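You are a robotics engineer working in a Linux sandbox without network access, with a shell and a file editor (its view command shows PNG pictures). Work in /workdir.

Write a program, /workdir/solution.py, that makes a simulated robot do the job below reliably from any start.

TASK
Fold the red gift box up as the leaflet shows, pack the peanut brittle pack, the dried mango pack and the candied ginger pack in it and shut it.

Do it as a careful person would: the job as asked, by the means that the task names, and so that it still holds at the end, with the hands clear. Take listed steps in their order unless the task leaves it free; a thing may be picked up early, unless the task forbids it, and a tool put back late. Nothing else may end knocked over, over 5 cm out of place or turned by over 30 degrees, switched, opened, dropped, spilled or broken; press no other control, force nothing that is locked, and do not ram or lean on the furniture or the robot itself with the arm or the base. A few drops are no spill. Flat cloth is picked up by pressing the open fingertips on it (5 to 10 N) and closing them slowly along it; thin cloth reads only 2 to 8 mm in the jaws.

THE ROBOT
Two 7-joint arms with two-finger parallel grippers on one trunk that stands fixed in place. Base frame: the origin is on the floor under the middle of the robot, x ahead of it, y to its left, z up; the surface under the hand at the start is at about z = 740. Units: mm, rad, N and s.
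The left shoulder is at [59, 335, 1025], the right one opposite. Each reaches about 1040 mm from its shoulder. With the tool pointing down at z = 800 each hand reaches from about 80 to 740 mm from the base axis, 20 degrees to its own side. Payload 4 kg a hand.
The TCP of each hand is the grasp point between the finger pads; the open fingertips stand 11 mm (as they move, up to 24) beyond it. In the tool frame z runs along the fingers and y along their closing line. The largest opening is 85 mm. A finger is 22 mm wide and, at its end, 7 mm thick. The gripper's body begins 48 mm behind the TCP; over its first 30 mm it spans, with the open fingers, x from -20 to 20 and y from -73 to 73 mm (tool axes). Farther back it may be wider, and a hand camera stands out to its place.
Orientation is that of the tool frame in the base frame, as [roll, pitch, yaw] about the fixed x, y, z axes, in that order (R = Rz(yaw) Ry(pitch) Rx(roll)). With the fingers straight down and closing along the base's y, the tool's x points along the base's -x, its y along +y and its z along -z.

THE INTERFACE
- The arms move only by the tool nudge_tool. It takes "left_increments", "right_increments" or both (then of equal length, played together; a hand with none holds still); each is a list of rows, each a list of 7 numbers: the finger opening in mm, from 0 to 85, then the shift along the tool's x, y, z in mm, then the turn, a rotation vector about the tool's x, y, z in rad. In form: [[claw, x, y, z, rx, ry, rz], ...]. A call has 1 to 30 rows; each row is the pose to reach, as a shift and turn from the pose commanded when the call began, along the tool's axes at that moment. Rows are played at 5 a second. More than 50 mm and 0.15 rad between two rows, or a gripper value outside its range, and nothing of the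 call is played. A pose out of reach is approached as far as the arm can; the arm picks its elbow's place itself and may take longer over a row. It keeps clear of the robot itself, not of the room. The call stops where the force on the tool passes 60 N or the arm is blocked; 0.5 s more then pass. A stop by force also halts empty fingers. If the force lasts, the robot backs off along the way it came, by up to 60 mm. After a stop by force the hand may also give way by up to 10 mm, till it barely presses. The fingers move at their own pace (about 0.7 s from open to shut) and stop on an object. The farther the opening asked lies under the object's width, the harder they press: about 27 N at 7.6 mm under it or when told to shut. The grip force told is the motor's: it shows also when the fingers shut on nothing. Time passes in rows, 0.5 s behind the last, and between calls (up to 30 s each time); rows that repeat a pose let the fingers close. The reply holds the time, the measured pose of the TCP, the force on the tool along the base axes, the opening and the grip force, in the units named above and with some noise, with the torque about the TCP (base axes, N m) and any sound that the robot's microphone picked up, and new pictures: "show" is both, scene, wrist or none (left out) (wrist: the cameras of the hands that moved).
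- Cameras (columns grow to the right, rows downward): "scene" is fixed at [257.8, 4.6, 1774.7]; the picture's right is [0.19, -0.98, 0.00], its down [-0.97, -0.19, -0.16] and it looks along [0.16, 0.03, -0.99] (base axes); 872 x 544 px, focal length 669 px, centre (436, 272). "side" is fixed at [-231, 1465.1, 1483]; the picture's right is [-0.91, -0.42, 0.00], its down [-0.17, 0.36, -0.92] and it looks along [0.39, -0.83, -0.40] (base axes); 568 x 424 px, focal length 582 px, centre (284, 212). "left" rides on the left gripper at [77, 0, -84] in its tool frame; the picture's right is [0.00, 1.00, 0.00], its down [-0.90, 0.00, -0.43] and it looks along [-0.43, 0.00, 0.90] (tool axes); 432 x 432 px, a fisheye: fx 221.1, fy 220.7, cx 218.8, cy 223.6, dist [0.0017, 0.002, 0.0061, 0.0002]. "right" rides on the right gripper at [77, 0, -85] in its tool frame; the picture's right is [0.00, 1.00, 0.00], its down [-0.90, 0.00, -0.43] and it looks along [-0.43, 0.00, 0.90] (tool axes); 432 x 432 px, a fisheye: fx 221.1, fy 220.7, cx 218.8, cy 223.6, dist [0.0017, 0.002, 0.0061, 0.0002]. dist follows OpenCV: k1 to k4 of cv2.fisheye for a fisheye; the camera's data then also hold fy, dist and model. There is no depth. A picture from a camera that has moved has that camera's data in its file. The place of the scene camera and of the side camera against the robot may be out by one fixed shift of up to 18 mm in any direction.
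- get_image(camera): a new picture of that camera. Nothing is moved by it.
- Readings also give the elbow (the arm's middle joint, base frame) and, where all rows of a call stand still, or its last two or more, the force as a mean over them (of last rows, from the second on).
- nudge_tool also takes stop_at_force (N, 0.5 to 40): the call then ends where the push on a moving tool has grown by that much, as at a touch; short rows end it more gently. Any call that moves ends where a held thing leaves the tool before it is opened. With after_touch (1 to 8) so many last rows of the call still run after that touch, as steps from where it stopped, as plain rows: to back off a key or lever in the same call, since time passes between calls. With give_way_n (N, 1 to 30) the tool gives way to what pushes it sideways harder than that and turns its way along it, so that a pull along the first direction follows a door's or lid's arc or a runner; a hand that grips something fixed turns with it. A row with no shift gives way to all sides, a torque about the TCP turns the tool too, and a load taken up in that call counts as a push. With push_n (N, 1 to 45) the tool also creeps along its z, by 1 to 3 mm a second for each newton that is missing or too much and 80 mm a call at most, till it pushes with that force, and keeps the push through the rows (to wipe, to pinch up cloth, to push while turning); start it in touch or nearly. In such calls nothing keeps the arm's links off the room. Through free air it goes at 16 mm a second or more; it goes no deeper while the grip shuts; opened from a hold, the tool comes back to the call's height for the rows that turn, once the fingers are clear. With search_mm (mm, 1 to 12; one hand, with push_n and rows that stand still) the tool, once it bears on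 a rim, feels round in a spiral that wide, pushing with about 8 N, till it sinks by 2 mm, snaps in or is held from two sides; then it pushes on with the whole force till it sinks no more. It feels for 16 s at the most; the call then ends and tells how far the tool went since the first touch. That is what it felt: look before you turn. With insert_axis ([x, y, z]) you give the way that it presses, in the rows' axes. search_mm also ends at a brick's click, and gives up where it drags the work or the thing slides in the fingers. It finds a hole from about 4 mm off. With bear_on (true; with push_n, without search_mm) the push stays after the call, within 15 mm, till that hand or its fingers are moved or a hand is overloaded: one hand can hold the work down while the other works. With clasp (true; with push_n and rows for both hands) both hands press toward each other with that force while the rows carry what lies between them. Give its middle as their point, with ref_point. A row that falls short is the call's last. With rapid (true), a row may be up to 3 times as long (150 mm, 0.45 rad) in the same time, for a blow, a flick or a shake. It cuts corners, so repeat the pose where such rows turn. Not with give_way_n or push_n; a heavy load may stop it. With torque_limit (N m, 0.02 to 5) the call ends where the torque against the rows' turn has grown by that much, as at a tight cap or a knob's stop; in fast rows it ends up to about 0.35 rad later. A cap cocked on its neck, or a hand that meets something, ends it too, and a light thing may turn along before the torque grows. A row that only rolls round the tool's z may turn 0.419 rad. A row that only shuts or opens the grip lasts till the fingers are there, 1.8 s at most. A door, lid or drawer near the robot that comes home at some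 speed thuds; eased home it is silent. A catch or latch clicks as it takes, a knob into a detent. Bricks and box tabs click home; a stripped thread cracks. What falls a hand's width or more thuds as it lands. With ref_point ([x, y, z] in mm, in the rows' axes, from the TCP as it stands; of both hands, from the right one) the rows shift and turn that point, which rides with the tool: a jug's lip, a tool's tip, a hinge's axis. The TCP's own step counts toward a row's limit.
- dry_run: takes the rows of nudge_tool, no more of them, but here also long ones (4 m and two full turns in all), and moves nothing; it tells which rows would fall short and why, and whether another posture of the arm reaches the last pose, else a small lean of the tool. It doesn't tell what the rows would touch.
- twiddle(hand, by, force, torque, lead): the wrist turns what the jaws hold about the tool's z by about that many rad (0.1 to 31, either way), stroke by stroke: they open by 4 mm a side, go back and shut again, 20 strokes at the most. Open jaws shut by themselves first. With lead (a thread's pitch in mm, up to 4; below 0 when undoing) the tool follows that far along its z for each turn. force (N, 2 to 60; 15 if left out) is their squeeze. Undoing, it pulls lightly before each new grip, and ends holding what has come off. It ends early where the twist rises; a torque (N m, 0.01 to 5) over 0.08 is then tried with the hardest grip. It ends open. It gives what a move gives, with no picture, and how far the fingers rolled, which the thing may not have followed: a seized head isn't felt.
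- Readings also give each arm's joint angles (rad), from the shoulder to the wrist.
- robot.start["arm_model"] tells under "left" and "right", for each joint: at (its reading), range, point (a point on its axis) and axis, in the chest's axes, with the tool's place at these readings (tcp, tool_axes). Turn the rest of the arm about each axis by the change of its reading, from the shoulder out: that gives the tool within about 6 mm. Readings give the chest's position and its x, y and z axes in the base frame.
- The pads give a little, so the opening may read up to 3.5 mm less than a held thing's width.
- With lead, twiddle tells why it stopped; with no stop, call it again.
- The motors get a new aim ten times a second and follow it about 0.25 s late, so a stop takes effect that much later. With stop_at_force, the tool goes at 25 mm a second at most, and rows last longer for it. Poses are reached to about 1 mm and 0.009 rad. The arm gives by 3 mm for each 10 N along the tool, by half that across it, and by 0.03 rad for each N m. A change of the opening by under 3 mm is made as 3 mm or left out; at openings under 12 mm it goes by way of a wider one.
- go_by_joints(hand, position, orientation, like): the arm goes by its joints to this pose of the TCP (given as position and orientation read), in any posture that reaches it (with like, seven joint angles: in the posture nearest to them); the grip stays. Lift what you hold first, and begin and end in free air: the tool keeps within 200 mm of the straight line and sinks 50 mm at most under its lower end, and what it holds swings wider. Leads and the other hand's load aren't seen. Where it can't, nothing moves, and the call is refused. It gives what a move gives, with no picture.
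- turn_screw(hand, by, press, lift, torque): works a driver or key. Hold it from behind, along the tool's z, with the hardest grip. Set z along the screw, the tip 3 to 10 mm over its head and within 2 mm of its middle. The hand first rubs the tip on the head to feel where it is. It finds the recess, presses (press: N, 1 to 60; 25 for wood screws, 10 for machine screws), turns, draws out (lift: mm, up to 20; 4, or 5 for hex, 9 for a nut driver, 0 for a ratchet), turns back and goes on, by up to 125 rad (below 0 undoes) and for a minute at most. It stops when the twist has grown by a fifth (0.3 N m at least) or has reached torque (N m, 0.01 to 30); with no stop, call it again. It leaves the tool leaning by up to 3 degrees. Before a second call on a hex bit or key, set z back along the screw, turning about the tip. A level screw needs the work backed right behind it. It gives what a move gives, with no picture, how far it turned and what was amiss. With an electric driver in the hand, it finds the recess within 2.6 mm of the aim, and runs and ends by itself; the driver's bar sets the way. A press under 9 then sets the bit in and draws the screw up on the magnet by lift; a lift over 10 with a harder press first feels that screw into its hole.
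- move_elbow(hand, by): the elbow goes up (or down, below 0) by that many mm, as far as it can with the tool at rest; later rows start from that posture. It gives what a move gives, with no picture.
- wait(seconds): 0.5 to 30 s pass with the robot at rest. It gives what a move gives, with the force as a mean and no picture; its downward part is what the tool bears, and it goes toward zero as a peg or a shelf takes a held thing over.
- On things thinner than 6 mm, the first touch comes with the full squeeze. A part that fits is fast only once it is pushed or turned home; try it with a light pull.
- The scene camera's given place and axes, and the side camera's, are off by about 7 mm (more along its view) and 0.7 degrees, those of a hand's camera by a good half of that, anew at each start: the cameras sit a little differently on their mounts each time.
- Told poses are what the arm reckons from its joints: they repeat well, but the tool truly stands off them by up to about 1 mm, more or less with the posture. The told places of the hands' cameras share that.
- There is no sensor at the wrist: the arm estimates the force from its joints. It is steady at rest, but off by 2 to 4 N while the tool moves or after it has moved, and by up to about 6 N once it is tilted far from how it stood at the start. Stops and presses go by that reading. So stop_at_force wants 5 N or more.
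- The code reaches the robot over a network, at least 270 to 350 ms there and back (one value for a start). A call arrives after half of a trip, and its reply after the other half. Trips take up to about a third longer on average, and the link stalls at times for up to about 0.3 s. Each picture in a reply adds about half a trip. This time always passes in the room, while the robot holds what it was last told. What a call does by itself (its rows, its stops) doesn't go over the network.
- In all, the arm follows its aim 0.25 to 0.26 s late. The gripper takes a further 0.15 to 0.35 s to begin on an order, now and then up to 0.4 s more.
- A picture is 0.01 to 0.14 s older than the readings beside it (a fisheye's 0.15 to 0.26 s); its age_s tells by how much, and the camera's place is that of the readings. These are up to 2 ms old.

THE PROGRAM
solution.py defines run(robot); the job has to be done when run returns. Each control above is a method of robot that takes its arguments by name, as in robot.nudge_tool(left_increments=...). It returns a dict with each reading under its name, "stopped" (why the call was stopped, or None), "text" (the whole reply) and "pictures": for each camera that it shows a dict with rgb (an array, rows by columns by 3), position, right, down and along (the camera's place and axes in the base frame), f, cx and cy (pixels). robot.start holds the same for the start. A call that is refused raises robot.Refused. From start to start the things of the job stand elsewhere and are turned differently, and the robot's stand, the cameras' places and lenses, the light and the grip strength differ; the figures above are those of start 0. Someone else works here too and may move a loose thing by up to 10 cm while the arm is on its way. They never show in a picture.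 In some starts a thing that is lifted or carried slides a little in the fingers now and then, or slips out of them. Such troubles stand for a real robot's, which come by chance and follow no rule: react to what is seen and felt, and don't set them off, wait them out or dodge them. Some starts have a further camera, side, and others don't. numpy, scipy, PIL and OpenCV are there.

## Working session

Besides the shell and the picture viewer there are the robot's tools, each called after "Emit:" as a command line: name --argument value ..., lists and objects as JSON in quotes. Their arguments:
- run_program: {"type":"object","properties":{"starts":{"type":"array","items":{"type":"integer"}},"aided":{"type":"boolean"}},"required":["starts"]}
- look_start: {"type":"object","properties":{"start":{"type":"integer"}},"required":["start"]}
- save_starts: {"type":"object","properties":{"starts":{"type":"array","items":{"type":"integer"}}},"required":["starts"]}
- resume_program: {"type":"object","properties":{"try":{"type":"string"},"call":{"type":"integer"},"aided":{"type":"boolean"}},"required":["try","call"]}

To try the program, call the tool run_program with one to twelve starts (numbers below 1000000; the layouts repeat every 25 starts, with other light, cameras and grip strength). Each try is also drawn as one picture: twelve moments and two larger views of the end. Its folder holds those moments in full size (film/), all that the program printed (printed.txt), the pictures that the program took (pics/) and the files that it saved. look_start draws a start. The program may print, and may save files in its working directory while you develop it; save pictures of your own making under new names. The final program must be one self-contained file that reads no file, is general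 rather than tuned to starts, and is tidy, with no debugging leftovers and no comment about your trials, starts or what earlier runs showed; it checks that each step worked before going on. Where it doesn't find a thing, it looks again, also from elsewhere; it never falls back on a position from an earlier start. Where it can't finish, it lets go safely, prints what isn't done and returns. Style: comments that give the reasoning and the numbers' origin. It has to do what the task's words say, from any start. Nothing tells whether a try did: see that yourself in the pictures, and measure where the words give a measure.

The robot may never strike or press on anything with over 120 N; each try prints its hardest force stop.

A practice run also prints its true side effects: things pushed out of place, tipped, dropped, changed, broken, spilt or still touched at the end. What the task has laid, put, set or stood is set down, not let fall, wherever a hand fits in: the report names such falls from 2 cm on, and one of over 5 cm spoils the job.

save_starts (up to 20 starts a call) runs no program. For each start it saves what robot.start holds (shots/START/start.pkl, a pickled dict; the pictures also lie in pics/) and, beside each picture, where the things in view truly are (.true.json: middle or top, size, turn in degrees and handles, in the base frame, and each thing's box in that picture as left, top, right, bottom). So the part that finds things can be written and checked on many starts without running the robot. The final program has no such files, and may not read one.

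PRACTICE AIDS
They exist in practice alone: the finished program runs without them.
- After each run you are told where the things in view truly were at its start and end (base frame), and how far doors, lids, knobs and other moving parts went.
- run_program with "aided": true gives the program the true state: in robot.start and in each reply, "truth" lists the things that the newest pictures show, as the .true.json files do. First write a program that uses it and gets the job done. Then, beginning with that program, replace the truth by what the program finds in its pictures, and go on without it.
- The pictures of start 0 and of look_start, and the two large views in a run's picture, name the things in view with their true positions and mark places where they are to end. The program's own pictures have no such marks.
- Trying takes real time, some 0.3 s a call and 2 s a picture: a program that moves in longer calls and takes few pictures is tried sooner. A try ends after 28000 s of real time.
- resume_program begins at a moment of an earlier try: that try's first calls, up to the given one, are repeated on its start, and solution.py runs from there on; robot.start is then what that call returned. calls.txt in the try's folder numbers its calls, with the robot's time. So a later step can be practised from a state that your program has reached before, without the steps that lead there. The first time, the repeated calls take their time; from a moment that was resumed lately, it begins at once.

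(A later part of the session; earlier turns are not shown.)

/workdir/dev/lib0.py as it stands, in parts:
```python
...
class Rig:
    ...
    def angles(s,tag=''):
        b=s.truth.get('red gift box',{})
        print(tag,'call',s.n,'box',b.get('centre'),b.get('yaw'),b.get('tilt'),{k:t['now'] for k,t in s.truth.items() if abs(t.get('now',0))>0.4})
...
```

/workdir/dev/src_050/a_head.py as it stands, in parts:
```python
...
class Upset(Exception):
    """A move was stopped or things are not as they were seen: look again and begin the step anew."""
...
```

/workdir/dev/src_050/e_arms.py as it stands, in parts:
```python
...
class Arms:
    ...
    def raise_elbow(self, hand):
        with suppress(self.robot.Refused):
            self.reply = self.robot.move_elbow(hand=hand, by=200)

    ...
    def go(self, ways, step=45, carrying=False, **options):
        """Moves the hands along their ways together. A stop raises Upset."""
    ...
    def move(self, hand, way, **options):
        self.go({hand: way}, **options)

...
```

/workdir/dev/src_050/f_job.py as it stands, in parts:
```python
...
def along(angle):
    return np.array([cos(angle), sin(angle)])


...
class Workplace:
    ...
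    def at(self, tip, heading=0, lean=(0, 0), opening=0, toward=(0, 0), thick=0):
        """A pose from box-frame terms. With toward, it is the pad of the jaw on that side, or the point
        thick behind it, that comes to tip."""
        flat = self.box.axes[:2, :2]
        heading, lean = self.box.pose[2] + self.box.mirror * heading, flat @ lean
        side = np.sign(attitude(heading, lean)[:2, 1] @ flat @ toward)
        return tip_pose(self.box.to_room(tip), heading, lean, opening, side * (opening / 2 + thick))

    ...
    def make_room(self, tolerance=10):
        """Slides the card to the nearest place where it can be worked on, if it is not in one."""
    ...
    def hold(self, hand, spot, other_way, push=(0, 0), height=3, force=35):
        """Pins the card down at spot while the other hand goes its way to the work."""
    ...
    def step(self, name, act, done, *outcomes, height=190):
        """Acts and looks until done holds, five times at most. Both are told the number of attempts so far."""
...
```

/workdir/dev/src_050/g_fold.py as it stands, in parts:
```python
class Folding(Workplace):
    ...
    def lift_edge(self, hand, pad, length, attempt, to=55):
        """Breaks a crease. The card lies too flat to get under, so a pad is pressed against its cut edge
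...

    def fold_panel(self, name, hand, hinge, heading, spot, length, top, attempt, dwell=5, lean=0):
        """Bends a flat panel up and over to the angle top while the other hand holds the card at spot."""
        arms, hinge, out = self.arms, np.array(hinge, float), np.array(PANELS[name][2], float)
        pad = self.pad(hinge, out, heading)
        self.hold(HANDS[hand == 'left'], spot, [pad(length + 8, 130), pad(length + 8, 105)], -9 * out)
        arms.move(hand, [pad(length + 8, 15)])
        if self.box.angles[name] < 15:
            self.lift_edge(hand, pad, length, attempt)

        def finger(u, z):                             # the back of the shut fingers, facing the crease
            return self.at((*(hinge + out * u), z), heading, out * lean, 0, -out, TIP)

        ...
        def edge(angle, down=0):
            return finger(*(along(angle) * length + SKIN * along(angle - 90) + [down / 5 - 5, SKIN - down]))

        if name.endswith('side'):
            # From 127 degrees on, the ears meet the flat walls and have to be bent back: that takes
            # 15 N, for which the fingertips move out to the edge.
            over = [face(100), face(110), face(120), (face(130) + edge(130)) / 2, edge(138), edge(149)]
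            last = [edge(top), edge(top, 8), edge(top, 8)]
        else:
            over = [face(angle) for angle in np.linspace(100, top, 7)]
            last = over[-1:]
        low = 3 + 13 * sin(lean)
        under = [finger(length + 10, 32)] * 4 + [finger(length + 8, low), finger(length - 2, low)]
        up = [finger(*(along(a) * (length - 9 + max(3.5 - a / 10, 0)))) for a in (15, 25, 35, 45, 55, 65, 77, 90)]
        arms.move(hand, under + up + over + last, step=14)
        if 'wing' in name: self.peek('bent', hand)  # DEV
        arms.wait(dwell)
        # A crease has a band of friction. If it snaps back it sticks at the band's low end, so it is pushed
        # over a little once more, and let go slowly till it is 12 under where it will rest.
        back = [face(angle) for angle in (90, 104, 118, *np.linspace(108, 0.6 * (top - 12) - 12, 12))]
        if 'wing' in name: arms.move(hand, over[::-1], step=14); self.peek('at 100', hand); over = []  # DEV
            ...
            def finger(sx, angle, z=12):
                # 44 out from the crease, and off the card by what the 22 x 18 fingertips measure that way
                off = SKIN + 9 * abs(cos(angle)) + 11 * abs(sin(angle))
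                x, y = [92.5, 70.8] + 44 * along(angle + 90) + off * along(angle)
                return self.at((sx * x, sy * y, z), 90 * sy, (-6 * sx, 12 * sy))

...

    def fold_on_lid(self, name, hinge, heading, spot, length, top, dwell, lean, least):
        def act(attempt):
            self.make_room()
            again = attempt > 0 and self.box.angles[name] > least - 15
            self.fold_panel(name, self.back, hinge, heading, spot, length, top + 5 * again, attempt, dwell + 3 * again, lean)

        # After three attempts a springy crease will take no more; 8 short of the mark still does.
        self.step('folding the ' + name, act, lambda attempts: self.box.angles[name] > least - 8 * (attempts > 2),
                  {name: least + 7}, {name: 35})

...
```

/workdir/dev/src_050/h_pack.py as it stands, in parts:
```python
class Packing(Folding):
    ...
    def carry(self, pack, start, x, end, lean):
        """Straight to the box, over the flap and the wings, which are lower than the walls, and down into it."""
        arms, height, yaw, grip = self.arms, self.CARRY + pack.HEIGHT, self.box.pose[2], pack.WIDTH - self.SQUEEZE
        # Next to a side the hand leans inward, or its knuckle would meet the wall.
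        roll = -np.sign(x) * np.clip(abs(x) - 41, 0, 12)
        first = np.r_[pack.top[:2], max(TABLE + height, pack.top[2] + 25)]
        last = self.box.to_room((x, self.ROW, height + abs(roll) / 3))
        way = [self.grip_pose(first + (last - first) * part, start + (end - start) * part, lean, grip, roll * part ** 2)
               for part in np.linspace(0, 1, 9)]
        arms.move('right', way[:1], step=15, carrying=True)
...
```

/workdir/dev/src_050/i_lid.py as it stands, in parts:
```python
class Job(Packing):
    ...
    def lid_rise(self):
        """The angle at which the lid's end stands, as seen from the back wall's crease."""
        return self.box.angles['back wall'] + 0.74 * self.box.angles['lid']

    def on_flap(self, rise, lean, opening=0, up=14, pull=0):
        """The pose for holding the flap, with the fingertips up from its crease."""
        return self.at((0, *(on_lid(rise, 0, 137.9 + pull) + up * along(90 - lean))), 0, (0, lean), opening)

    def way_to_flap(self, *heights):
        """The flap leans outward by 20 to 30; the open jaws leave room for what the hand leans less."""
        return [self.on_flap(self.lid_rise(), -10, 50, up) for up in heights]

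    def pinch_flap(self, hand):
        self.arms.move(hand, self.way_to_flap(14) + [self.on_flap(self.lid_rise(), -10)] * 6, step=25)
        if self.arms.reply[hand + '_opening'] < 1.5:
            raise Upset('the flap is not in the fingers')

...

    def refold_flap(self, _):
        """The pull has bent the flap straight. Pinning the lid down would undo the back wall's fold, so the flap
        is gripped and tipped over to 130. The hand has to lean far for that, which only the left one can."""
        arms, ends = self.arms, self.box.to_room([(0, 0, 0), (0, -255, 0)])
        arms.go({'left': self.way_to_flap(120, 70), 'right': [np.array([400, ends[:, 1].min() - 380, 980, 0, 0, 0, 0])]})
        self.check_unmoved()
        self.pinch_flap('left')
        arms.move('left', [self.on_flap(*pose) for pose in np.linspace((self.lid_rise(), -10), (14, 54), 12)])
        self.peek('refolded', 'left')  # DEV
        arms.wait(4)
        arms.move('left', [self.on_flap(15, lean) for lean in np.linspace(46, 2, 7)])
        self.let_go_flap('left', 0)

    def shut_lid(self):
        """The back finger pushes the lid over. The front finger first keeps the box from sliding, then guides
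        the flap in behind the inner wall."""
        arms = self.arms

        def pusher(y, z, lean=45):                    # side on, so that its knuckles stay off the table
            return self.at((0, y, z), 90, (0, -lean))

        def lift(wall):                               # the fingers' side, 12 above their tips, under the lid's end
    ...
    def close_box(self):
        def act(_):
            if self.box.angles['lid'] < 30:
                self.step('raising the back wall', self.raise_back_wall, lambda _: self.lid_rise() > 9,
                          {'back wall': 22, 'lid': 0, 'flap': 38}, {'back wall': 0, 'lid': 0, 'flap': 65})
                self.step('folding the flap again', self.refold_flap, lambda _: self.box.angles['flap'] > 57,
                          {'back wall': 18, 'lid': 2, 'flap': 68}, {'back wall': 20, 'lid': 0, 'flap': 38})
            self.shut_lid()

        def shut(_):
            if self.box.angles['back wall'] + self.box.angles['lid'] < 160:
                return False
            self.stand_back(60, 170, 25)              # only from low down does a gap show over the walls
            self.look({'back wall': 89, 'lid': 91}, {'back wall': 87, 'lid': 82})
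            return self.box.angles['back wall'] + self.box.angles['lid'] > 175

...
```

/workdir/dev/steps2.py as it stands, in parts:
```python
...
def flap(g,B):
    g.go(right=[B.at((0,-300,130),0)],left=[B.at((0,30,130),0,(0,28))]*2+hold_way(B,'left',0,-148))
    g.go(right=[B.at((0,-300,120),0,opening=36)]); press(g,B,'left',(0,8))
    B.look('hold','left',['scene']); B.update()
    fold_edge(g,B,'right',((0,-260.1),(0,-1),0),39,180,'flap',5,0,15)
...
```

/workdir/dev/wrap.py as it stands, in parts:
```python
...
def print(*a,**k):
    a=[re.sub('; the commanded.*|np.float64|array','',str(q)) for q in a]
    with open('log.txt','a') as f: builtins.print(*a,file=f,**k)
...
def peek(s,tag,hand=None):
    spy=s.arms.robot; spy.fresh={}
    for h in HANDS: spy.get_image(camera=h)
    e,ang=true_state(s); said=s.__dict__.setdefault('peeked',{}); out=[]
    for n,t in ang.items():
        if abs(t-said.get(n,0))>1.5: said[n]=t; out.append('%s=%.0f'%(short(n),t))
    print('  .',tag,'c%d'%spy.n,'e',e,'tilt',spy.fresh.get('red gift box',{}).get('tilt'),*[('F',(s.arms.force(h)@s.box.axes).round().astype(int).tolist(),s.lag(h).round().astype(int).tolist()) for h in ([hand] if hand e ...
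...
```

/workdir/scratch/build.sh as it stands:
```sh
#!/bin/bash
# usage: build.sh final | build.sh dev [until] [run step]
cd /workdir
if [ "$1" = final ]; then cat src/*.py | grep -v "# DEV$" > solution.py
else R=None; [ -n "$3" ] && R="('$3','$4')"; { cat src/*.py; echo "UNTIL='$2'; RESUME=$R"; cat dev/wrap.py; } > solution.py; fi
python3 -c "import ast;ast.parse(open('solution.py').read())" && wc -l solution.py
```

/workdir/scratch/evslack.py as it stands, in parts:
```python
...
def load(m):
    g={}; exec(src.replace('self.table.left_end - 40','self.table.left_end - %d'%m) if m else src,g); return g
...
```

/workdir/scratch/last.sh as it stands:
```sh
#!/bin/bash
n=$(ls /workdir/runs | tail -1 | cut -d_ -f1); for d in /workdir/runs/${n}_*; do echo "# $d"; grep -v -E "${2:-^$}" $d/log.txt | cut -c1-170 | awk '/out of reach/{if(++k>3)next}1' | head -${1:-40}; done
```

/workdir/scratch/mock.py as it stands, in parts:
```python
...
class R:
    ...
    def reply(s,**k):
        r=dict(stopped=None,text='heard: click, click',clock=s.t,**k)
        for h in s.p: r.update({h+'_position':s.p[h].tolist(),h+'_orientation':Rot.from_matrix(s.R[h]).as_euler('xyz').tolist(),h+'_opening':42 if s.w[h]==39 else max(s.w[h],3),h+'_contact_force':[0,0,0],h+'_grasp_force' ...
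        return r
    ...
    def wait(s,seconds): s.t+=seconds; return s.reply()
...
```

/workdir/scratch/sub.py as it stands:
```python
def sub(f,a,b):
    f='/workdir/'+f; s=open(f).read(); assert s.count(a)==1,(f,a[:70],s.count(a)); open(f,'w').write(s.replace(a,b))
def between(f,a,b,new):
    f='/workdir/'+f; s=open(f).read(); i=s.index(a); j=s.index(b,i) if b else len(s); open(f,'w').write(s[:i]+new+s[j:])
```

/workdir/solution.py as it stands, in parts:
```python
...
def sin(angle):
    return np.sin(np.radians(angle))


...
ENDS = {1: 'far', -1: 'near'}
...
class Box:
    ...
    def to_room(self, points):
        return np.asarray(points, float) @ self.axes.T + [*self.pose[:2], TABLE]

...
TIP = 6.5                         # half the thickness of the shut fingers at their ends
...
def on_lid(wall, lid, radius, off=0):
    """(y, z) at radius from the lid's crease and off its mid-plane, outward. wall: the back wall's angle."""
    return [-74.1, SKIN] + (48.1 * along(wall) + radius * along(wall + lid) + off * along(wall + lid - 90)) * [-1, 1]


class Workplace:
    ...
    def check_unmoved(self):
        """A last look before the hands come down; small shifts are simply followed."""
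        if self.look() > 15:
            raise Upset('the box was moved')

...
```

```bash
cd /workdir; python3 - <<'E'
import cv2,glob,json,numpy as np
best=[]
for f in glob.glob('shots/*/pics/*.true.json'):
    T=json.load(open(f)); T=T if isinstance(T,list) else T.get('things',T.get('truth',[]))
    for t in T:
        if 'leaflet' in t['name']:
            b=[v for k,v in t.items() if 'box' in k]
            if b: b=b[0]; best.append(((b[2]-b[0])*(b[3]-b[1]),f,b))
best.sort(reverse=True); print(best[:5])
E
ls runs | head -8; ls runs/00[1-3]_*/ | head -40
```

```text
[(89370, 'shots/29/pics/000_scene.true.json', [358, 0, 689, 270]), (79611, 'shots/9/pics/000_scene.true.json', [365, 0, 722, 223]), (66352, 'shots/24/pics/000_scene.true.json', [421, 0, 707, 232]), (65046, 'shots/10/pics/000_scene.true.json', [113, 12, 406, 234]), (64119, 'shots/2/pics/000_scene.true.json', [218, 0, 537, 201])]
003_start0
004_start0
005_start0
006_start0
006_start25
006_start50
007_start0
008_start0
calls.txt
film.png
printed.txt
solution.py
```

```bash
cd /workdir; ls dev pics | head -60; ls runs/006_start0/pics runs/005_start0/pics runs/004_start0/pics 2>/dev/null | grep png | head -30; python3 - <<'E'
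import cv2
im=cv2.imread('shots/9/pics/000_scene.png')[0:223,365:722]
cv2.imwrite('scratch/a.png',cv2.resize(im,None,fx=3,fy=3,interpolation=cv2.INTER_CUBIC))
E
```

```text
dev:
e1.py
e2.py
e3.py
e4.py
e5.py
e6.py
e7.py
e8.py
exp.py
lib0.py
lib1.py
lib2.py
src_037
src_044
src_048
src_049
src_050
src_pre039
steps1.py
steps2.py
wrap.py

pics:
```

View /workdir/scratch/a.png

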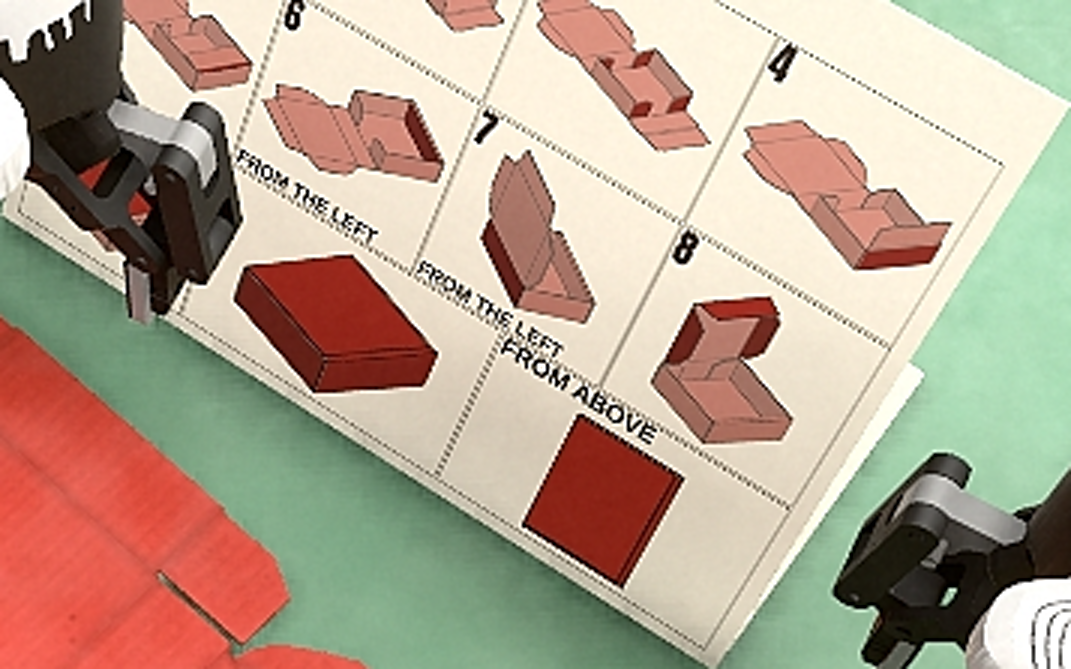

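```bash
cd /workdir; grep -n -A32 'def raise_back_wall' dev/src_037/*.py | cut -d- -f3- | cut -c1-170; grep -n -A6 'def steps' dev/src_037/*.py | cut -c1-200; grep -h -E 'lifted|refolded|fl=|bw=' runs/050_start5[23]/log.txt | cut -c1-150; cat runs/050_start5[239]/cks.txt | tr '\n' ';'
```

```text
dev/src_037/i_lid.py:6:    def raise_back_wall(self, _):
        """Pushed from behind, the lid would bend at its own crease first and its wings would meet the
        ears. So the back wall's crease is broken beforehand, by pulling the lid up taut by its flap."""
        arms, hand = self.arms, self.back

        def grip(wall, lean, opening=0, up=14, pull=0):
            return self.at((0, *(on_lid(wall, 0, 137.9 + pull) + up * along(90 - lean))), 0, (0, lean), opening)

        rest = self.box.angles['back wall'] + 0.74 * self.box.angles['lid']     # as seen from the lower crease
        lean = np.clip(rest + self.box.angles['flap'] - 90, -40, 10)
        self.hold(self.front, (0, -15), [grip(rest, lean, 40, 120), grip(rest, lean, 40, 70)], height=23, force=12)
        arms.move(hand, [grip(rest, lean, 40), *[grip(rest, lean)] * 5], step=25)
        if arms.reply[hand + '_opening'] < 1.5:
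            raise Upset('the flap is not in the fingers')
        arms.move(hand, [grip(wall, -5, pull=2) for wall in np.linspace(rest, 88, 15)], step=25)
        self.peek('lifted', hand)  # DEV
        arms.wait(5)
        arms.move(hand, [grip(wall, -5) for wall in np.linspace(84, 15, 12)]
                  + [grip(15, -5, opening) for opening in (8, 8, 15, 15, 30, 30, 60, 60)] + [grip(15, -5, 60, 80)], step=25)

    def shut_lid(self, attempt):
        """The back finger pushes the lid over. The front finger first keeps the box from sliding, then guides
        the flap in behind the inner wall."""
        arms = self.arms

        def pusher(y, z, lean=45):                    # side on, so that its knuckles stay off the table
            return self.at((0, y, z), 90, (0, -lean))

        def lift(wall):                               # the fingers' side, 12 above their tips, under the lid's end
            return pusher(*(on_lid(wall, 0, 138, SKIN) + 12 * along(-55) - 11 * along(35)), 35)

        def push(wall, lid, radius, lean=45):         # the fingers are 22 wide, and the arm gives by about 5
            return pusher(*on_lid(wall, lid, radius, SKIN + 11 * abs(sin(wall + lid + lean)) - 5 * (lid > 20)), lean)
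dev/src_037/i_lid.py:94:    def steps(self):
dev/src_037/i_lid.py-95-        return (self.survey, self.fold_sides, self.fold_ears, self.fold_front_wall, self.fold_wings, self.fold_flap,
dev/src_037/i_lid.py-96-                self.pack, self.close_box)
dev/src_037/i_lid.py-97-
dev/src_037/i_lid.py-98-
dev/src_037/i_lid.py-99-def run(robot):
dev/src_037/i_lid.py-100-    job = Job(robot)
 c259 t479 cost0.01 mv2 e-1.2,0.7,-0.1 fl=76/73
  . lifted c351 e [-0.7 -1.5 -0.6] tilt 1 ('F', [0, -3, -6], [0, 0, 0]) fl=-5 bw=82 Fbe=89 Nbe=89
 c358 t684 cost0.01 mv1 e-1.0,1.2 bw=23/26 fl=33/29
  . refolded c365 e [ 0.2 -1.  -0.6] tilt 0 ('F', [-3, 0, 3], [0, 0, 0]) fl=130 bw=14 Fbe=83 Nbe=82
 c372 t712 cost0.01 mv3 e-1.8,0.8 bw=15/18 fl=78/76
  . bw 48 c379 e [-0.3 -1.1 -0.3] tilt 0 ('F', [1, 1, 2], [1, 0, 0]) ('F', [0, 0, 0], [0, 0, -1]) fl=76 L=3
  . bw 76 c382 e [-0.2 -1.2 -0.1] tilt 0 ('F', [1, 1, 2], [1, 0, 0]) ('F', [0, -1, 1], [0, 0, 0]) L=7 bw=82
  . lid 66 c385 e [ 0.2 -1.1] tilt 0 ('F', [1, 2, 2], [0, 0, 0]) ('F', [0, 0, 4], [0, -1, 0]) L=69 bw=90 Fbe=90 Nbe=90
  . tucked c388 e [ 0.2 -1.1] tilt 0 ('F', [0, 4, 2], [0, 1, 0]) ('F', [-1, -2, 7], [0, -2, 1]) fl=98
  . lowered c391 e [ 0.2 -1.1] tilt 0 ('F', [1, 4, -2], [0, 2, -2]) ('F', [-1, -2, 16], [0, -3, 3]) fl=97 L=84
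  . entered c394 e [ 0.2 -1.1] tilt 0 ('F', [2, 4, 3], [0, 0, 0]) ('F', [1, 0, 4], [0, -1, 0]) fl=92 L=88
  . home c397 e [-0.3 -1.5 -0.1] tilt 0 ('F', [1, 1, 3], [0, 0, -1]) ('F', [0, -1, 25], [0, 0, 7]) L=92 fl=88
 c403 t762 cost0.02 mv3 e-1.2,0.6,-0.1 bw=87/87 L=89/92 fl=89/87 Nbe=88/89
 c279 t501 cost0.01 mv4 e0.7,-1.4,0.3 fl=72/72
  . lifted c371 e [ 0.3 -2.2  0.1] tilt 1 ('F', [-2, -1, -10], [0, 0, -1]) fl=-5 wt=88 bw=83 Fbe=89 Nbe=89
 c378 t706 cost0.01 mv1 e0.0,-1.2 bw=22/26 fl=24/29
  . refolded c385 e [ 0.2 -4.8 -0.4] tilt 0 ('F', [1, 1, -1], [0, -1, 0]) fl=131 bw=14 Fbe=82 Nbe=82
 c391 t734 cost0.01 mv3 e0.9,-0.9 bw=14/18 fl=74/76
  . bw 48 c398 e [ 0.3 -1.6  0.4] tilt 0 ('F', [-1, 0, -2], [0, 0, 0]) ('F', [-1, 0, 1], [0, -1, 0]) fl=76 L=3
  . bw 76 c401 e [ 0.2 -1.1  0.2] tilt 0 ('F', [-1, 0, -2], [0, 0, 0]) ('F', [-1, 0, 2], [0, 0, 0]) L=7 bw=82
  . lid 66 c404 e [-0.1 -1.6] tilt 0 ('F', [-1, 1, -2], [0, 0, 0]) ('F', [-1, 1, 4], [-1, 0, 0]) L=71 bw=90 Nbe=90 Fbe=90
  . tucked c407 e [-0.1 -1.6] tilt 0 ('F', [2, 6, -2], [1, 2, 0]) ('F', [-2, -2, 5], [0, -2, 1]) fl=95
  . entered c413 e [-0.1 -1.6] tilt 0 ('F', [-1, 2, -4], [0, 0, 0]) ('F', [0, 2, 4], [0, 0, 0]) fl=92 L=88
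  . home c416 e [ 0.3 -1.4  0.1] tilt 0 ('F', [-1, 2, -4], [0, 0, 0]) ('F', [-3, -2, 15], [0, 1, 8]) L=92 fl=88
 c422 t783 cost0.07 mv2 e-1.2,-1.2,0.3 bw=89/89 L=104/94 fl=91/86 Nbe=88/90
survey 0 t0;fold_sides 15 t33;fold_ears 73 t153;fold_front_wall 116 t238;fold_wings 178 t341;fold_flap 237 t436;pack 259 t479;close_box 337 t644;survey 0 t0;fold_sides 15 t32;fold_ears 82 t162;fold_front_wall 124 t244;fold_wings 187 t346;fold_flap 245 t441;pack 279 t501;close_box 357 t665;survey 0 t0;fold_sides 15 t35;fold_ears 70 t154;fold_front_wall 112 t240;fold_wings 174 t351;fold_flap 233 t452;pack 256 t500;close_box 336 t672;
```

```bash
cd /workdir; cat > /tmp/e.py <<'E'
from sub import *
between('src/i_lid.py','    def pinch_flap(self, hand):','    def refold_flap(self, _):','''    def pinch_flap(self, hand, way, lean=-10):
        self.arms.move(hand, way + [self.on_flap(self.lid_rise(), lean)] * 6, step=25)
        self.check_flap_held(hand)

    def check_flap_held(self, hand):
        if self.arms.reply[hand + '_opening'] < 1.5:
            raise Upset('the flap is not in the fingers')

    def let_go_flap(self, hand, lean):
        self.arms.move(hand, [self.on_flap(16, lean, opening) for opening in (0, 8, 8, 15, 15, 30, 30, 60, 60)]
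                       + [self.on_flap(16, lean, 60, 80)], step=25)

    def pull_lid_up(self, lean):
        """Pushed from behind, the lid would bend at its own crease. Pulled up taut, it takes the back wall along."""
        self.arms.move(self.back, [self.on_flap(rise, np.interp(rise, [0, 30], [lean, -5]), pull=3)
                                   for rise in np.linspace(self.lid_rise(), 88, 15)], step=25)
        self.check_flap_held(self.back)
        self.peek('lifted', self.back)  # DEV

    def fold_back_wall(self):
        """The back wall is folded up in its turn, with the flap's edge as a handle. It cannot stay up under the open
        lid's weight, so the lid is laid down again, where it can be pinned for folding its wings and its flap."""
        arms, pad, folds = self.arms, self.pad(np.array([0, -260.1]), np.array([0, -1]), 0), []

        def lift_handle(attempt):
            self.make_room()
            self.hold(self.front, (0, -148), [pad(47, 130), pad(47, 105)], (0, 9))
            arms.move(self.back, [pad(47, 15)])
            self.lift_edge(self.back, pad, 39, attempt, to=60)

        def outer_jaw(out, z, opening=44):
            return self.at((0, -260.1 - out, z), 0, (0, -30), opening, (0, -1))

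        def fold(_):
            self.make_room()
            arms.go({self.front: [self.at((0, 60, 170), 0, (0, 28))], self.back: [outer_jaw(47, 130)]})
            arms.raise_elbow(self.front)
            self.hold(self.front, (0, -45), [outer_jaw(47, 130), outer_jaw(47, 90)], force=20)
            arms.move(self.back, [outer_jaw(47, 20)])
            self.pinch_flap(self.back, [outer_jaw(47, 6), outer_jaw(38, 6), outer_jaw(28, 8), self.on_flap(0, -30, 30, 18)], -30)
            self.peek('pinched', self.back)  # DEV
            self.pull_lid_up(-30)
            folds.append(True)
            arms.move(self.back, [self.on_flap(rise, np.interp(rise, [0, 30], [-30, -5])) for rise in np.linspace(84, 0, 15)], step=25)
            self.peek('down', self.back)  # DEV
            arms.wait(5)
            arms.move(self.back, [outer_jaw(out, z, opening) for out, z, opening in
                                  ((12, 12, 8), (12, 12, 8), (16, 11, 15), (16, 11, 15), (24, 9, 30), (34, 7, 44), (47, 7, 44), (47, 80, 44))], step=14)
            self.peek('let go', self.back)  # DEV

        self.step('lifting the flap', lift_handle, lambda _: self.box.angles['flap'] > 15, {'flap': 28})
        self.step('folding the back wall', fold, lambda _: folds, {'back wall': 2, 'lid': 0, 'flap': 28},
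                  {'back wall': 20, 'lid': 0, 'flap': 20})

    def raise_back_wall(self, _):
        """The lid is pulled up again and left at about 20, so that a finger can get under its end."""
        arms, hand = self.arms, self.back
        self.make_room(20)
        arms.go({self.front: [self.at((0, 60, 170), 0, (0, 28))], hand: self.way_to_flap(120)})
        arms.raise_elbow(self.front)                  # clear of both the other wrist and the room's wall
        self.hold(self.front, (0, -15), self.way_to_flap(120, 70), height=23, force=12)
        self.pinch_flap(hand, self.way_to_flap(14))
        self.pull_lid_up(-5)
        arms.wait(5)
        arms.move(hand, [self.on_flap(rise, np.interp(rise, [20, 84], [-15, -5])) for rise in np.linspace(84, 20, 11)], step=25)
        self.let_go_flap(hand, -15)

''')
sub('src/i_lid.py',"self.pinch_flap('left')","self.pinch_flap('left', self.way_to_flap(14))")
sub('src/i_lid.py',"""self.fold_front_wall, self.fold_wings, self.fold_flap,
                self.pack,""","""self.fold_front_wall, self.fold_back_wall,
                self.fold_wings, self.fold_flap, self.pack,""")
E
cat scratch/sub.py; PYTHONPATH=scratch python3 /tmp/e.py; grep -c 'def refold_flap' src/i_lid.py; grep -n 'def pinch_flap' src/i_lid.py; scratch/build.sh dev none; timeout 280 python3 scratch/mock.py 2 | tail -25; cat scratch/mock.py | head -70
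```

```text
def sub(f,a,b):
    f='/workdir/'+f; s=open(f).read(); assert s.count(a)==1,(f,a[:70],s.count(a)); open(f,'w').write(s.replace(a,b))
def between(f,a,b,new):
    f='/workdir/'+f; s=open(f).read(); i=s.index(a); j=s.index(b,i) if b else len(s); open(f,'w').write(s[:i]+new+s[j:])
1
18:    def pinch_flap(self, hand, way, lean=-10):
1558 solution.py
box [337.1 224.1   3.8] -1 board [ 363.9 -155.9  769.2] e None slack -104
 slide [337.1 224.1   3.8] [ 48.   30.  -19.2] slack -104
placed [-53.   7.  49.]
DONE
end c465 t847 elbow (0, 'wait') end 785.0

t 846.5999999999993 {}
"""kinematic stand-in: catches Python errors and row-limit violations"""
import sys,os,pickle,numpy as np
os.makedirs('/tmp/mock_start2',exist_ok=True); os.chdir('/tmp/mock_start2')
for f in ('log.txt','dbg.txt'):
    if os.path.exists(f): os.remove(f)
G={}; exec(compile(open('/workdir/solution.py').read().replace("RESUME=(","RESUME=None and ("),'solution.py','exec'),G); Rot=G['Rotation']
S=int(sys.argv[1]) if len(sys.argv)>1 else 2
D=pickle.load(open(f'/workdir/runs/031_start{S}/data.pkl','rb')); pics=[d for d in D if d['cam']!='scene']
class R:
    class Refused(Exception): pass
    def __init__(s):
        s.p={'left':np.array([480,250,1020.]),'right':np.array([520,-140,1020.])}; s.R={h:G['attitude'](180,(0,0)) for h in s.p}; s.w={h:85 for h in s.p}; s.t=0; s.k=0; s.start=s.reply(); s.worst={}
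    def reply(s,**k):
        r=dict(stopped=None,text='heard: click, click',clock=s.t,**k)
        for h in s.p: r.update({h+'_position':s.p[h].tolist(),h+'_orientation':Rot.from_matrix(s.R[h]).as_euler('xyz').tolist(),h+'_opening':42 if s.w[h]==39 else max(s.w[h],3),h+'_contact_force':[0,0,0],h+'_grasp_force':10,h+'_joint angles':[0,.3,(s.k%7==0)*2.5,2,0,1,0],h+'_elbow':[0,0,0]})
        return r
    def nudge_tool(s,**k):
        n=[len(k[h+'_increments']) for h in s.p if h+'_increments' in k]; assert len(set(n))==1 and 1<=n[0]<=30,n
        for h in s.p:
            last=np.zeros(7); rows=k.get(h+'_increments')
            if not rows: continue
            for r in map(np.array,rows):
                assert 0<=r[0]<=85 and np.linalg.norm(r[1:4]-last[1:4])<=50 and (Rot.from_rotvec(last[4:]).inv()*Rot.from_rotvec(r[4:])).magnitude()<=0.15,(r,last); last=r
                w=s.p[h]+s.R[h]@r[1:4]-309*(s.R[h]@Rot.from_rotvec(r[4:]).as_matrix())[:,2]; sp=G['spare_reach'](h,w)
                if sp<0:
                    f=sys._getframe(); st=[]
                    while f: st.append(f.f_code.co_name); f=f.f_back
                    key=(h,*[x for x in st if x not in("nudge_tool","g","go","move","step","act")][:3],tuple((w/100).round().astype(int).tolist())); s.worst[key]=min(s.worst.get(key,0),round(sp))
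            s.p[h]=s.p[h]+s.R[h]@last[1:4]; s.R[h]=s.R[h]@Rot.from_rotvec(last[4:]).as_matrix(); s.w[h]=last[0]
        s.t+=n[0]/5+0.9; return s.reply()
    def go_by_joints(s,hand,position,orientation,like): s.p[hand]=np.array(position); s.R[hand]=Rot.from_euler('xyz',orientation).as_matrix(); s.t+=6; return s.reply()
    def move_elbow(s,hand,by): s.t+=2; return s.reply()
    def wait(s,seconds): s.t+=seconds; return s.reply()
    def get_image(s,camera): s.k+=1; s.t+=0.5; return s.reply(pictures={camera:pics[min(s.k-1,8)]['pic']})
def look(s,*o,views=None):
    if o: s.box.angles.update(o[0])
    return 0
G['_look']=look; G['Workplace'].lag=lambda s,h:np.array([0,0,9.])
if '_slide' not in G: G['Workplace'].look=look
W=G['Packing']; real=G['find_packs']; state=dict(done=0,k=0); over=W.views_over; carry=W.carry
def views_over(s,h,spot): state['job']=s; state['h']=h; return over(s,h,spot)
def carry2(s,*a): carry(s,*a); state['done']+=1
def find(views):
    if 'job' not in state: return real(views)
    j=state['job']; P=G['Pack']; T=[t for t in pics[8]['truth'] if 'pack' in t['name']]
    out=[P(j.box.to_room((x,-4,23)),j.box.pose[2]+90) for x in ([],[46],[46,-14],[49,7,-53])[state['done']]] if state['h']=='left' else [P(np.add(t['centre'],[0,0,10]),t['yaw']) for t in T[state['done']:]]
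    for p in out: p.score=0.9
    G['Pack'].fitted=lambda s,v:(setattr(s,'score',0.9),s)[1]
    return out
G['find_tumbled']=lambda *a:[]; W.views_over=views_over; W.carry=carry2; G['find_packs']=find
r=R(); G['run'](r)
if os.path.exists('log.txt'): print(''.join(l for l in open('log.txt') if not l.startswith((' c','slid','  TEXT','  .'))))
print('t',r.t,r.worst)
```

```bash
cd /workdir; scratch/build.sh dev pack 050 fold_wings; printf "\ndef experiment(job):\n    return 'fold_back_wall'\n" > dev/exp2.py; cat dev/exp2.py >> solution.py
```

```text
1558 solution.py
```

Emit:
resume_program --try "050_start52" --call 178 --aided true

```text
start 52: the program ran to its end; ended at 554 s after 136 calls; force stops 0; side effects: none; picture: runs/051_start52/film.png
truly, at the start (base frame, mm): red gift box middle [337.0, 224.0, 741.0], turned 4.0 degrees; peanut brittle pack middle [291.0, -127.0, 758.0], turned -113.0 degrees; red gift box inside top [337.0, 226.0, 743.0], turned 4.0 degrees; dried mango pack middle [363.0, -157.0, 758.0], turned -113.0 degrees; candied ginger pack middle [435.0, -187.0, 758.0], turned -113.0 degrees; red gift box right back ear middle [446.0, 329.0, 741.0], turned to 0.0 degrees (shut 90.0, open 0.0); red gift box right side middle [453.0, 232.0, 741.0], turned to 0.0 degrees (shut 90.0, open 0.0); sweets board middle [363.0, -157.0, 744.0], turned -113.0 degrees; gift box leaflet middle [674.0, 181.0, 873.0], turned -109.0 degrees; red gift box back wall middle [331.0, 322.0, 741.0], turned to -0.0 degrees (shut 90.0, open 0.0); red gift box right lid wing middle [429.0, 425.0, 741.0], turned to 0.0 degrees (shut 90.0, open 0.0); red gift box right front ear middle [459.0, 132.0, 741.0], turned to -0.0 degrees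 (shut 90.0, open 0.0); red gift box lid middle [324.0, 415.0, 741.0], turned to -0.0 degrees (shut 90.0, open 0.0); red gift box front wall middle [344.0, 126.0, 741.0], turned to -0.0 degrees (shut 90.0, open 0.0); red gift box inner wall middle [347.0, 72.0, 741.0], turned to 0.0 degrees (shut 90.0, open 0.0); red gift box wall top middle [346.0, 99.0, 741.0], turned to -0.0 degrees (shut 90.0, open 0.0)
truly, at the end (base frame, mm): red gift box middle [387.0, 256.0, 741.0], turned -13.0 degrees; peanut brittle pack middle [291.0, -127.0, 758.0], turned -113.0 degrees; red gift box inside top [387.0, 258.0, 743.0], turned -13.0 degrees; dried mango pack middle [363.0, -157.0, 758.0], turned -113.0 degrees; candied ginger pack middle [435.0, -187.0, 758.0], turned -113.0 degrees; red gift box wall top middle [371.0, 187.0, 790.0], turned to 84.4 degrees (shut 90.0, open 0.0); red gift box lid flap middle [446.0, 522.0, 787.0], turned to 30.0 degrees (shut 90.0, open 0.0); red gift box left front ear middle [310.0, 200.0, 766.0], turned to 89.6 degrees (shut 90.0, open 0.0); red gift box left lid wing middle [326.0, 467.0, 763.0], turned to 0.1 degrees (shut 90.0, open 0.0); red gift box front wall middle [371.0, 183.0, 766.0], turned to 89.4 degrees (shut 90.0, open 0.0); red gift box inner wall middle [372.0, 190.0, 767.0], turned to 94.7 degrees (shut 90.0, open 0.0); red gift box lid middle [428.0, 441.0, 762.0], turned to -0.0 degrees (shut 90.0, open 0.0); red gift box left side middle [297.0, 276.0, 766.0], turned to 88.9 degrees (shut 90.0, open 0.0); red gift box right front ear middle [433.0, 173.0, 766.0], turned to 89.6 degrees (shut 90.0, open 0.0); red gift box right lid wing middle [509.0, 423.0, 780.0], turned to 103.0 degrees (shut 90.0, open 0.0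); red gift box left back ear middle [339.0, 343.0, 766.0], turned to 81.5 degrees (shut 90.0, open 0.0)
truly, parts that move: red gift box right back ear turns from 90 (shut) to 0 (open) degrees: 0 at the start, -75.8 to 149.7 on the way, 82.8 at the end; red gift box right side turns from 90 (shut) to 0 (open) degrees: 0 at the start, 0 to 160 on the way, 88.9 at the end; red gift box back wall turns from 90 (shut) to 0 (open) degrees: -0 at the start, -0.8 to 82.7 on the way, 10.2 at the end; red gift box right lid wing turns from 90 (shut) to 0 (open) degrees: 0 at the start, 0 to 172 on the way, 103 at the end; red gift box right front ear turns from 90 (shut) to 0 (open) degrees: -0 at the start, -75.8 to 149.8 on the way, 89.6 at the end; red gift box lid turns from 90 (shut) to 0 (open) degrees: -0 at the start, -0.9 to 4.4 on the way, -0 at the end; red gift box front wall turns from 90 (shut) to 0 (open) degrees: -0 at the start, -0.1 to 90.6 on the way, 89.4 at the end; red gift box inner wall turns from 90 (shut) to 0 (open) degrees: 0 at the start, 0 to 125.8 on the way, 94.7 at the end
```

```bash
cd /workdir; scratch/last.sh 50
```

```text
# /workdir/runs/051_start52
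 c197 t366 cost0.01 mv5 e-1.3,0.9,0.0 fl=24/21
  TEXT c199 raise_elbow right hand out of reach, approached as far as the arm can: row 1
  . pinched c212 e [-0.   1.  -0.2] tilt 0 ('F', [0, 4, 0], [0, 5, 0]) fl=56 L=3
  . lifted c215 e [-0.2 -2.  -0.7] tilt 3 ('F', [2, -3, -17], [-1, 1, -4]) fl=-4 bw=83 Fbe=89 Nbe=89 L=4
  . down c218 e [-0.4 -1.7 -0.2] tilt 0 ('F', [0, 4, 4], [-1, 2, 4]) fl=56 bw=3 Fbe=83 Nbe=82 L=-0
  . let go c222 e [-0.4 -1.5 -0.4] tilt 0 ('F', [0, 0, 0], [-1, 0, 0]) bw=7 fl=30
 c226 t408 cost0.01 mv2 e-1.0,0.5,-0.0 bw=3/7 fl=31/30
  . bent c244 e [-1.9  0.4  0.1] tilt 8 ('F', [0, -1, 6], [-1, 1, 1]) Fwg=165
  . at 100 c248 e [-1.9  0.4  0.1] tilt 8 ('F', [-2, -1, 2], [-1, 0, 0]) Fwg=104
  . let go c251 e [-1.9  0.4  0.1] tilt 8 ('F', [-1, 0, 1], [-1, 1, 0]) Fwg=96
 c255 t454 cost0.09 mv2 e-0.8,0.6 Fwg=88/96
 c258 t459 cost0.23 mv7 e-0.8,-0.2,1.5 
 c264 t466 cost0.06 mv8 e-0.7,0.1,-0.1 
  . bent c268 e [-0.7  0.1 -0.1] tilt 9 ('F', [-1, 2, 7], [-1, 1, 1]) Fwg=172 bw=9
  . at 100 c272 e [-0.7  0.1 -0.1] tilt 9 ('F', [-3, 0, 1], [0, 1, 0]) Fwg=105
  . let go c275 e [-0.7  0.1 -0.1] tilt 9 ('F', [0, 0, 0], [-1, 0, 0]) Fwg=103
 c279 t494 cost0.10 mv1 e-1.1,0.6 Fwg=97/103
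 c282 t499 cost0.18 mv52 e-0.9,46.9,2.0 
folding the near wing: the box was moved
 c286 t506 cost0.11 mv51 e-0.7,1.3 Nwg=26/0
 c289 t511 cost0.21 mv47 e-0.8,43.5,2.0 
folding the near wing: the box was moved
 c293 t518 cost0.12 mv48 e-0.8,0.8 Nwg=47/0
 c296 t523 cost0.19 mv51 e-1.1,46.9,2.0 
folding the near wing: the box was moved
 c300 t530 cost0.10 mv46 e-1.0,3.7 Nwg=31/0
 c303 t535 cost0.19 mv41 e-0.8,43.1,1.8 
folding the near wing: the box was moved
 c307 t541 cost0.13 mv42 e-1.1,6.3 Nwg=48/0
 c310 t546 cost0.16 mv44 e-1.3,44.4,2.0 
folding the near wing: the box was moved
 c314 t553 cost0.11 mv47 e-1.1,1.5 Nwg=26/0
FAILED Failed('folding the near wing')
end c314 t553 elbow (557.0, 'fold') end 788.0
```

```bash
cd /workdir
cp dev/src_050/i_lid.py src/i_lid.py; cat > /tmp/e.py <<'E'
from sub import *
between('src/i_lid.py','    def way_to_flap(self, *heights):','    def shut_lid(self):','''    def grip_lean(self):
        """The hand leans outward with a flap that lies low, so that its outer jaw gets under the edge."""
        return np.clip(self.lid_rise() + self.box.angles['flap'] - 60, -30, -10)

    def way_to_flap(self, *heights):
        """Poses with the open jaws over the flap's edge. At the lowest they are 4 off the table."""
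        rise = self.lid_rise()
        y, z = on_lid(rise, 0, 137.9) + 28 * along(180 - rise - self.box.angles['flap'])
        return [self.at((0, y, max(z, 18) + height), 0, (0, self.grip_lean()), 44) for height in heights]

    def pinch_flap(self, hand):
        rise, lean = self.lid_rise(), self.grip_lean()
        self.arms.move(hand, self.way_to_flap(25))
        self.arms.move(hand, self.way_to_flap(0) + [self.on_flap(rise, lean, 34, 19)] + [self.on_flap(rise, lean)] * 6, step=12)
        self.peek('pinched', hand)  # DEV
        if self.arms.reply[hand + '_opening'] < 1.5:
            raise Upset('the flap is not in the fingers')

    def let_go_flap(self, hand, lean):
        self.arms.move(hand, [self.on_flap(16, lean, opening) for opening in (0, 8, 8, 15, 15, 30, 30, 60, 60)]
                       + [self.on_flap(16, lean, 60, 80)], step=25)

    def lift_flap(self, attempt):
        """Bends the flap just enough to serve as a handle."""
        pad = self.pad(np.array([0, -260.1]), np.array([0, -1]), 0)
        self.make_room()
        self.hold(self.front, (0, -148), [pad(47, 130), pad(47, 105)], (0, 9))
        self.arms.move(self.back, [pad(47, 15)])
        self.lift_edge(self.back, pad, 39, attempt, to=65)

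    def pull_lid_up(self, _):
        """Pushed from behind, the lid would bend at its own crease first and its wings would meet the
        ears. Pulled up taut by its flap, it bends the back wall's crease instead."""
        arms, hand = self.arms, self.back
        self.make_room(20)
        arms.go({self.front: [self.at((0, 60, 170), 0, (0, 28))], hand: self.way_to_flap(105)})
        arms.raise_elbow(self.front)                  # clear of both the other wrist and the room's wall
        self.hold(self.front, (0, -15), self.way_to_flap(105, 60), height=23, force=12)
        self.pinch_flap(hand)
        arms.move(hand, [self.on_flap(rise, np.interp(rise, [0, 30], [self.grip_lean(), -5]), pull=3)
                         for rise in np.linspace(self.lid_rise(), 88, 15)], step=25)
        self.peek('lifted', hand)  # DEV
        arms.wait(5)
        arms.move(hand, [self.on_flap(rise, np.interp(rise, [20, 84], [-15, -5])) for rise in np.linspace(84, 20, 11)], step=25)
        self.let_go_flap(hand, -15)

    def fold_back_wall(self):
        """Under the open lid's weight the wall sinks back to about 25, which leaves room for a finger under the lid."""
        self.step('lifting the flap', self.lift_flap, lambda _: self.lid_rise() + self.box.angles['flap'] > 17, {'flap': 25})
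        self.step('folding the back wall', self.pull_lid_up, lambda _: self.lid_rise() > 13,
                  {'back wall': 24, 'flap': 30}, {'back wall': 0, 'flap': 28}, {'back wall': 0, 'flap': 70})

    def fold_wings(self):
        """The wings are left just past square, to pass inside the sides."""
        for sx, end in ENDS.items():
            name = end + ' wing'

            def act(attempt):
                self.make_room()
                again = attempt > 0 and self.box.angles[name] > 74
                self.fold_panel(name, self.back, (sx * 87, -192), -90, (-sx * 50, -190), 40, 170 + 5 * again, attempt, 2 + 3 * again)

            # After three attempts a springy crease will take no more; 8 short of the mark still does.
            self.step('folding the ' + name, act, lambda attempts: self.box.angles[name] > 89 - 8 * (attempts > 2),
                      {name: 96, 'back wall': 6}, {name: 35, 'back wall': 6})

    def tip_flap(self, _):
        """Pinning the lid down would undo the back wall's fold, so the flap is gripped and tipped over to 130.
        The hand has to lean far for that, which only the left one can."""
        arms, ends = self.arms, self.box.to_room([(0, 0, 0), (0, -255, 0)])
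        arms.go({'left': self.way_to_flap(105, 60), 'right': [np.array([400, ends[:, 1].min() - 380, 980, 0, 0, 0, 0])]})
        self.check_unmoved()
        self.pinch_flap('left')
        arms.move('left', [self.on_flap(*pose) for pose in np.linspace((self.lid_rise(), self.grip_lean()), (14, 54), 12)])
        self.peek('refolded', 'left')  # DEV
        arms.wait(4)
        arms.move('left', [self.on_flap(15, lean) for lean in np.linspace(46, 2, 7)])
        self.let_go_flap('left', 0)

    def fold_flap(self):
        """The flap is left at about 75, short of square: its spring against the inner wall keeps the lid shut."""
        self.fold_back_wall()                         # pinning the lid for the wings has laid it flat again
        self.step('folding the flap', self.tip_flap, lambda _: self.box.angles['flap'] > 57,
                  {'back wall': 18, 'flap': 72}, {'back wall': 20, 'flap': 32})

''')
between('src/i_lid.py',"                self.step('raising the back wall'","            self.shut_lid()","                self.fold_flap()                      # nothing is done unless an attempt has spoilt a fold\n")
sub('src/i_lid.py',"""self.fold_front_wall, self.fold_wings, self.fold_flap,
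                self.pack,""","""self.fold_front_wall, self.pack,
                self.fold_back_wall, self.fold_wings, self.fold_flap,""")
between('src/g_fold.py','\n    def fold_on_lid(',None,'')
sub('src/g_fold.py',"attempt, dwell=5, lean=0):","attempt, dwell=5):")
sub('src/g_fold.py',"heading, out * lean, 0, -out, TIP)","heading, (0, 0), 0, -out, TIP)")
sub('src/g_fold.py',"""        low = 3 + 13 * sin(lean)
        under = [finger(length + 10, 32)] * 4 + [finger(length + 8, low), finger(length - 2, low)]""","""        under = [finger(length + 10, 32)] * 4 + [finger(length + 8, 3), finger(length - 2, 3)]""")
sub('src/h_pack.py',"Straight to the box, over the flap and the wings, which are lower than the walls, and down into it.","Straight to the box and down into it.")
E
PYTHONPATH=scratch python3 /tmp/e.py; sed -i "/if 'wing' in name:.*# DEV$/d" src/g_fold.py; scratch/build.sh dev none; timeout 280 python3 scratch/mock.py 2 | tail -5; timeout 280 python3 scratch/mock.py 20 | tail -3;  scratch/build.sh dev none 050 fold_wings; printf "\ndef experiment(job):\n    return 'pack'\n" > dev/exp2.py; cat dev/exp2.py >> solution.py
```

```text
1533 solution.py
placed [-53.   7.  49.]
DONE
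end c430 t785 elbow (0, 'wait') end 785.0

t 785.4999999999997 {}
end c432 t793 elbow (0, 'wait') end 686.0

t 793.0999999999996 {}
1533 solution.py
```

Emit:
resume_program --try "050_start52" --call 178 --aided true

```text
start 52: the program ran to its end; ended at 792 s after 240 calls; force stops 0; side effects: none; picture: runs/052_start52/film.png
truly, at the start (base frame, mm): red gift box middle [337.0, 224.0, 741.0], turned 4.0 degrees; peanut brittle pack middle [291.0, -127.0, 758.0], turned -113.0 degrees; red gift box inside top [337.0, 226.0, 743.0], turned 4.0 degrees; dried mango pack middle [363.0, -157.0, 758.0], turned -113.0 degrees; candied ginger pack middle [435.0, -187.0, 758.0], turned -113.0 degrees; red gift box right back ear middle [446.0, 329.0, 741.0], turned to 0.0 degrees (shut 90.0, open 0.0); red gift box right side middle [453.0, 232.0, 741.0], turned to 0.0 degrees (shut 90.0, open 0.0); sweets board middle [363.0, -157.0, 744.0], turned -113.0 degrees; gift box leaflet middle [674.0, 181.0, 873.0], turned -109.0 degrees; red gift box back wall middle [331.0, 322.0, 741.0], turned to -0.0 degrees (shut 90.0, open 0.0); red gift box right lid wing middle [429.0, 425.0, 741.0], turned to 0.0 degrees (shut 90.0, open 0.0); red gift box right front ear middle [459.0, 132.0, 741.0], turned to -0.0 degrees (shut 90.0, open 0.0); red gift box lid middle [324.0, 415.0, 741.0], turned to -0.0 degrees (shut 90.0, open 0.0); red gift box front wall middle [344.0, 126.0, 741.0], turned to -0.0 degrees (shut 90.0, open 0.0); red gift box inner wall middle [347.0, 72.0, 741.0], turned to 0.0 degrees (shut 90.0, open 0.0); red gift box wall top middle [346.0, 99.0, 741.0], turned to -0.0 degrees (shut 90.0, open 0.0)
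truly, at the end (base frame, mm): red gift box middle [389.0, 264.0, 741.0], turned -13.0 degrees; peanut brittle pack middle [441.0, 257.0, 753.0], turned -103.0 degrees; red gift box inside top [389.0, 265.0, 743.0], turned -13.0 degrees; dried mango pack middle [398.0, 258.0, 753.0], turned -103.0 degrees; candied ginger pack middle [336.0, 280.0, 753.0], turned -103.0 degrees; red gift box wall top middle [373.0, 195.0, 790.0], turned to 84.3 degrees (shut 90.0, open 0.0); red gift box front wall middle [372.0, 191.0, 766.0], turned to 89.4 degrees (shut 90.0, open 0.0); red gift box inner wall middle [374.0, 198.0, 767.0], turned to 94.8 degrees (shut 90.0, open 0.0); red gift box lid flap middle [375.0, 203.0, 769.0], turned to 86.7 degrees (shut 90.0, open 0.0); red gift box left back ear middle [342.0, 348.0, 766.0], turned to 89.4 degrees (shut 90.0, open 0.0); red gift box back wall middle [406.0, 337.0, 766.0], turned to 87.4 degrees (shut 90.0, open 0.0); red gift box left side middle [299.0, 284.0, 766.0], turned to 89.5 degrees (shut 90.0, open 0.0); red gift box left lid wing middle [306.0, 287.0, 771.0], turned to 93.1 degrees (shut 90.0, open 0.0); red gift box right back ear middle [468.0, 318.0, 766.0], turned to 89.4 degrees (shut 90.0, open 0.0); red gift box lid middle [390.0, 271.0, 789.0], turned to 93.0 degrees (shut 90.0, open 0.0); red gift box right lid wing middle [474.0, 248.0, 771.0], turned to 90.8 degrees (shut 90.0, open 0.0)
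truly, parts that move: red gift box right back ear turns from 90 (shut) to 0 (open) degrees: 0 at the start, 0 to 90.1 on the way, 89.4 at the end; red gift box right side turns from 90 (shut) to 0 (open) degrees: 0 at the start, 0 to 89.5 on the way, 89.5 at the end; red gift box back wall turns from 90 (shut) to 0 (open) degrees: -0 at the start, -0.1 to 90.5 on the way, 87.4 at the end; red gift box right lid wing turns from 90 (shut) to 0 (open) degrees: 0 at the start, 0 to 159.5 on the way, 90.8 at the end; red gift box right front ear turns from 90 (shut) to 0 (open) degrees: -0 at the start, -0 to 89.6 on the way, 89.6 at the end; red gift box lid turns from 90 (shut) to 0 (open) degrees: -0 at the start, -2.9 to 93 on the way, 93 at the end; red gift box front wall turns from 90 (shut) to 0 (open) degrees: -0 at the start, -0 to 89.4 on the way, 89.4 at the end; red gift box inner wall turns from 90 (shut) to 0 (open) degrees: 0 at the start, 0 to 94.8 on the way, 94.8 at the end
```

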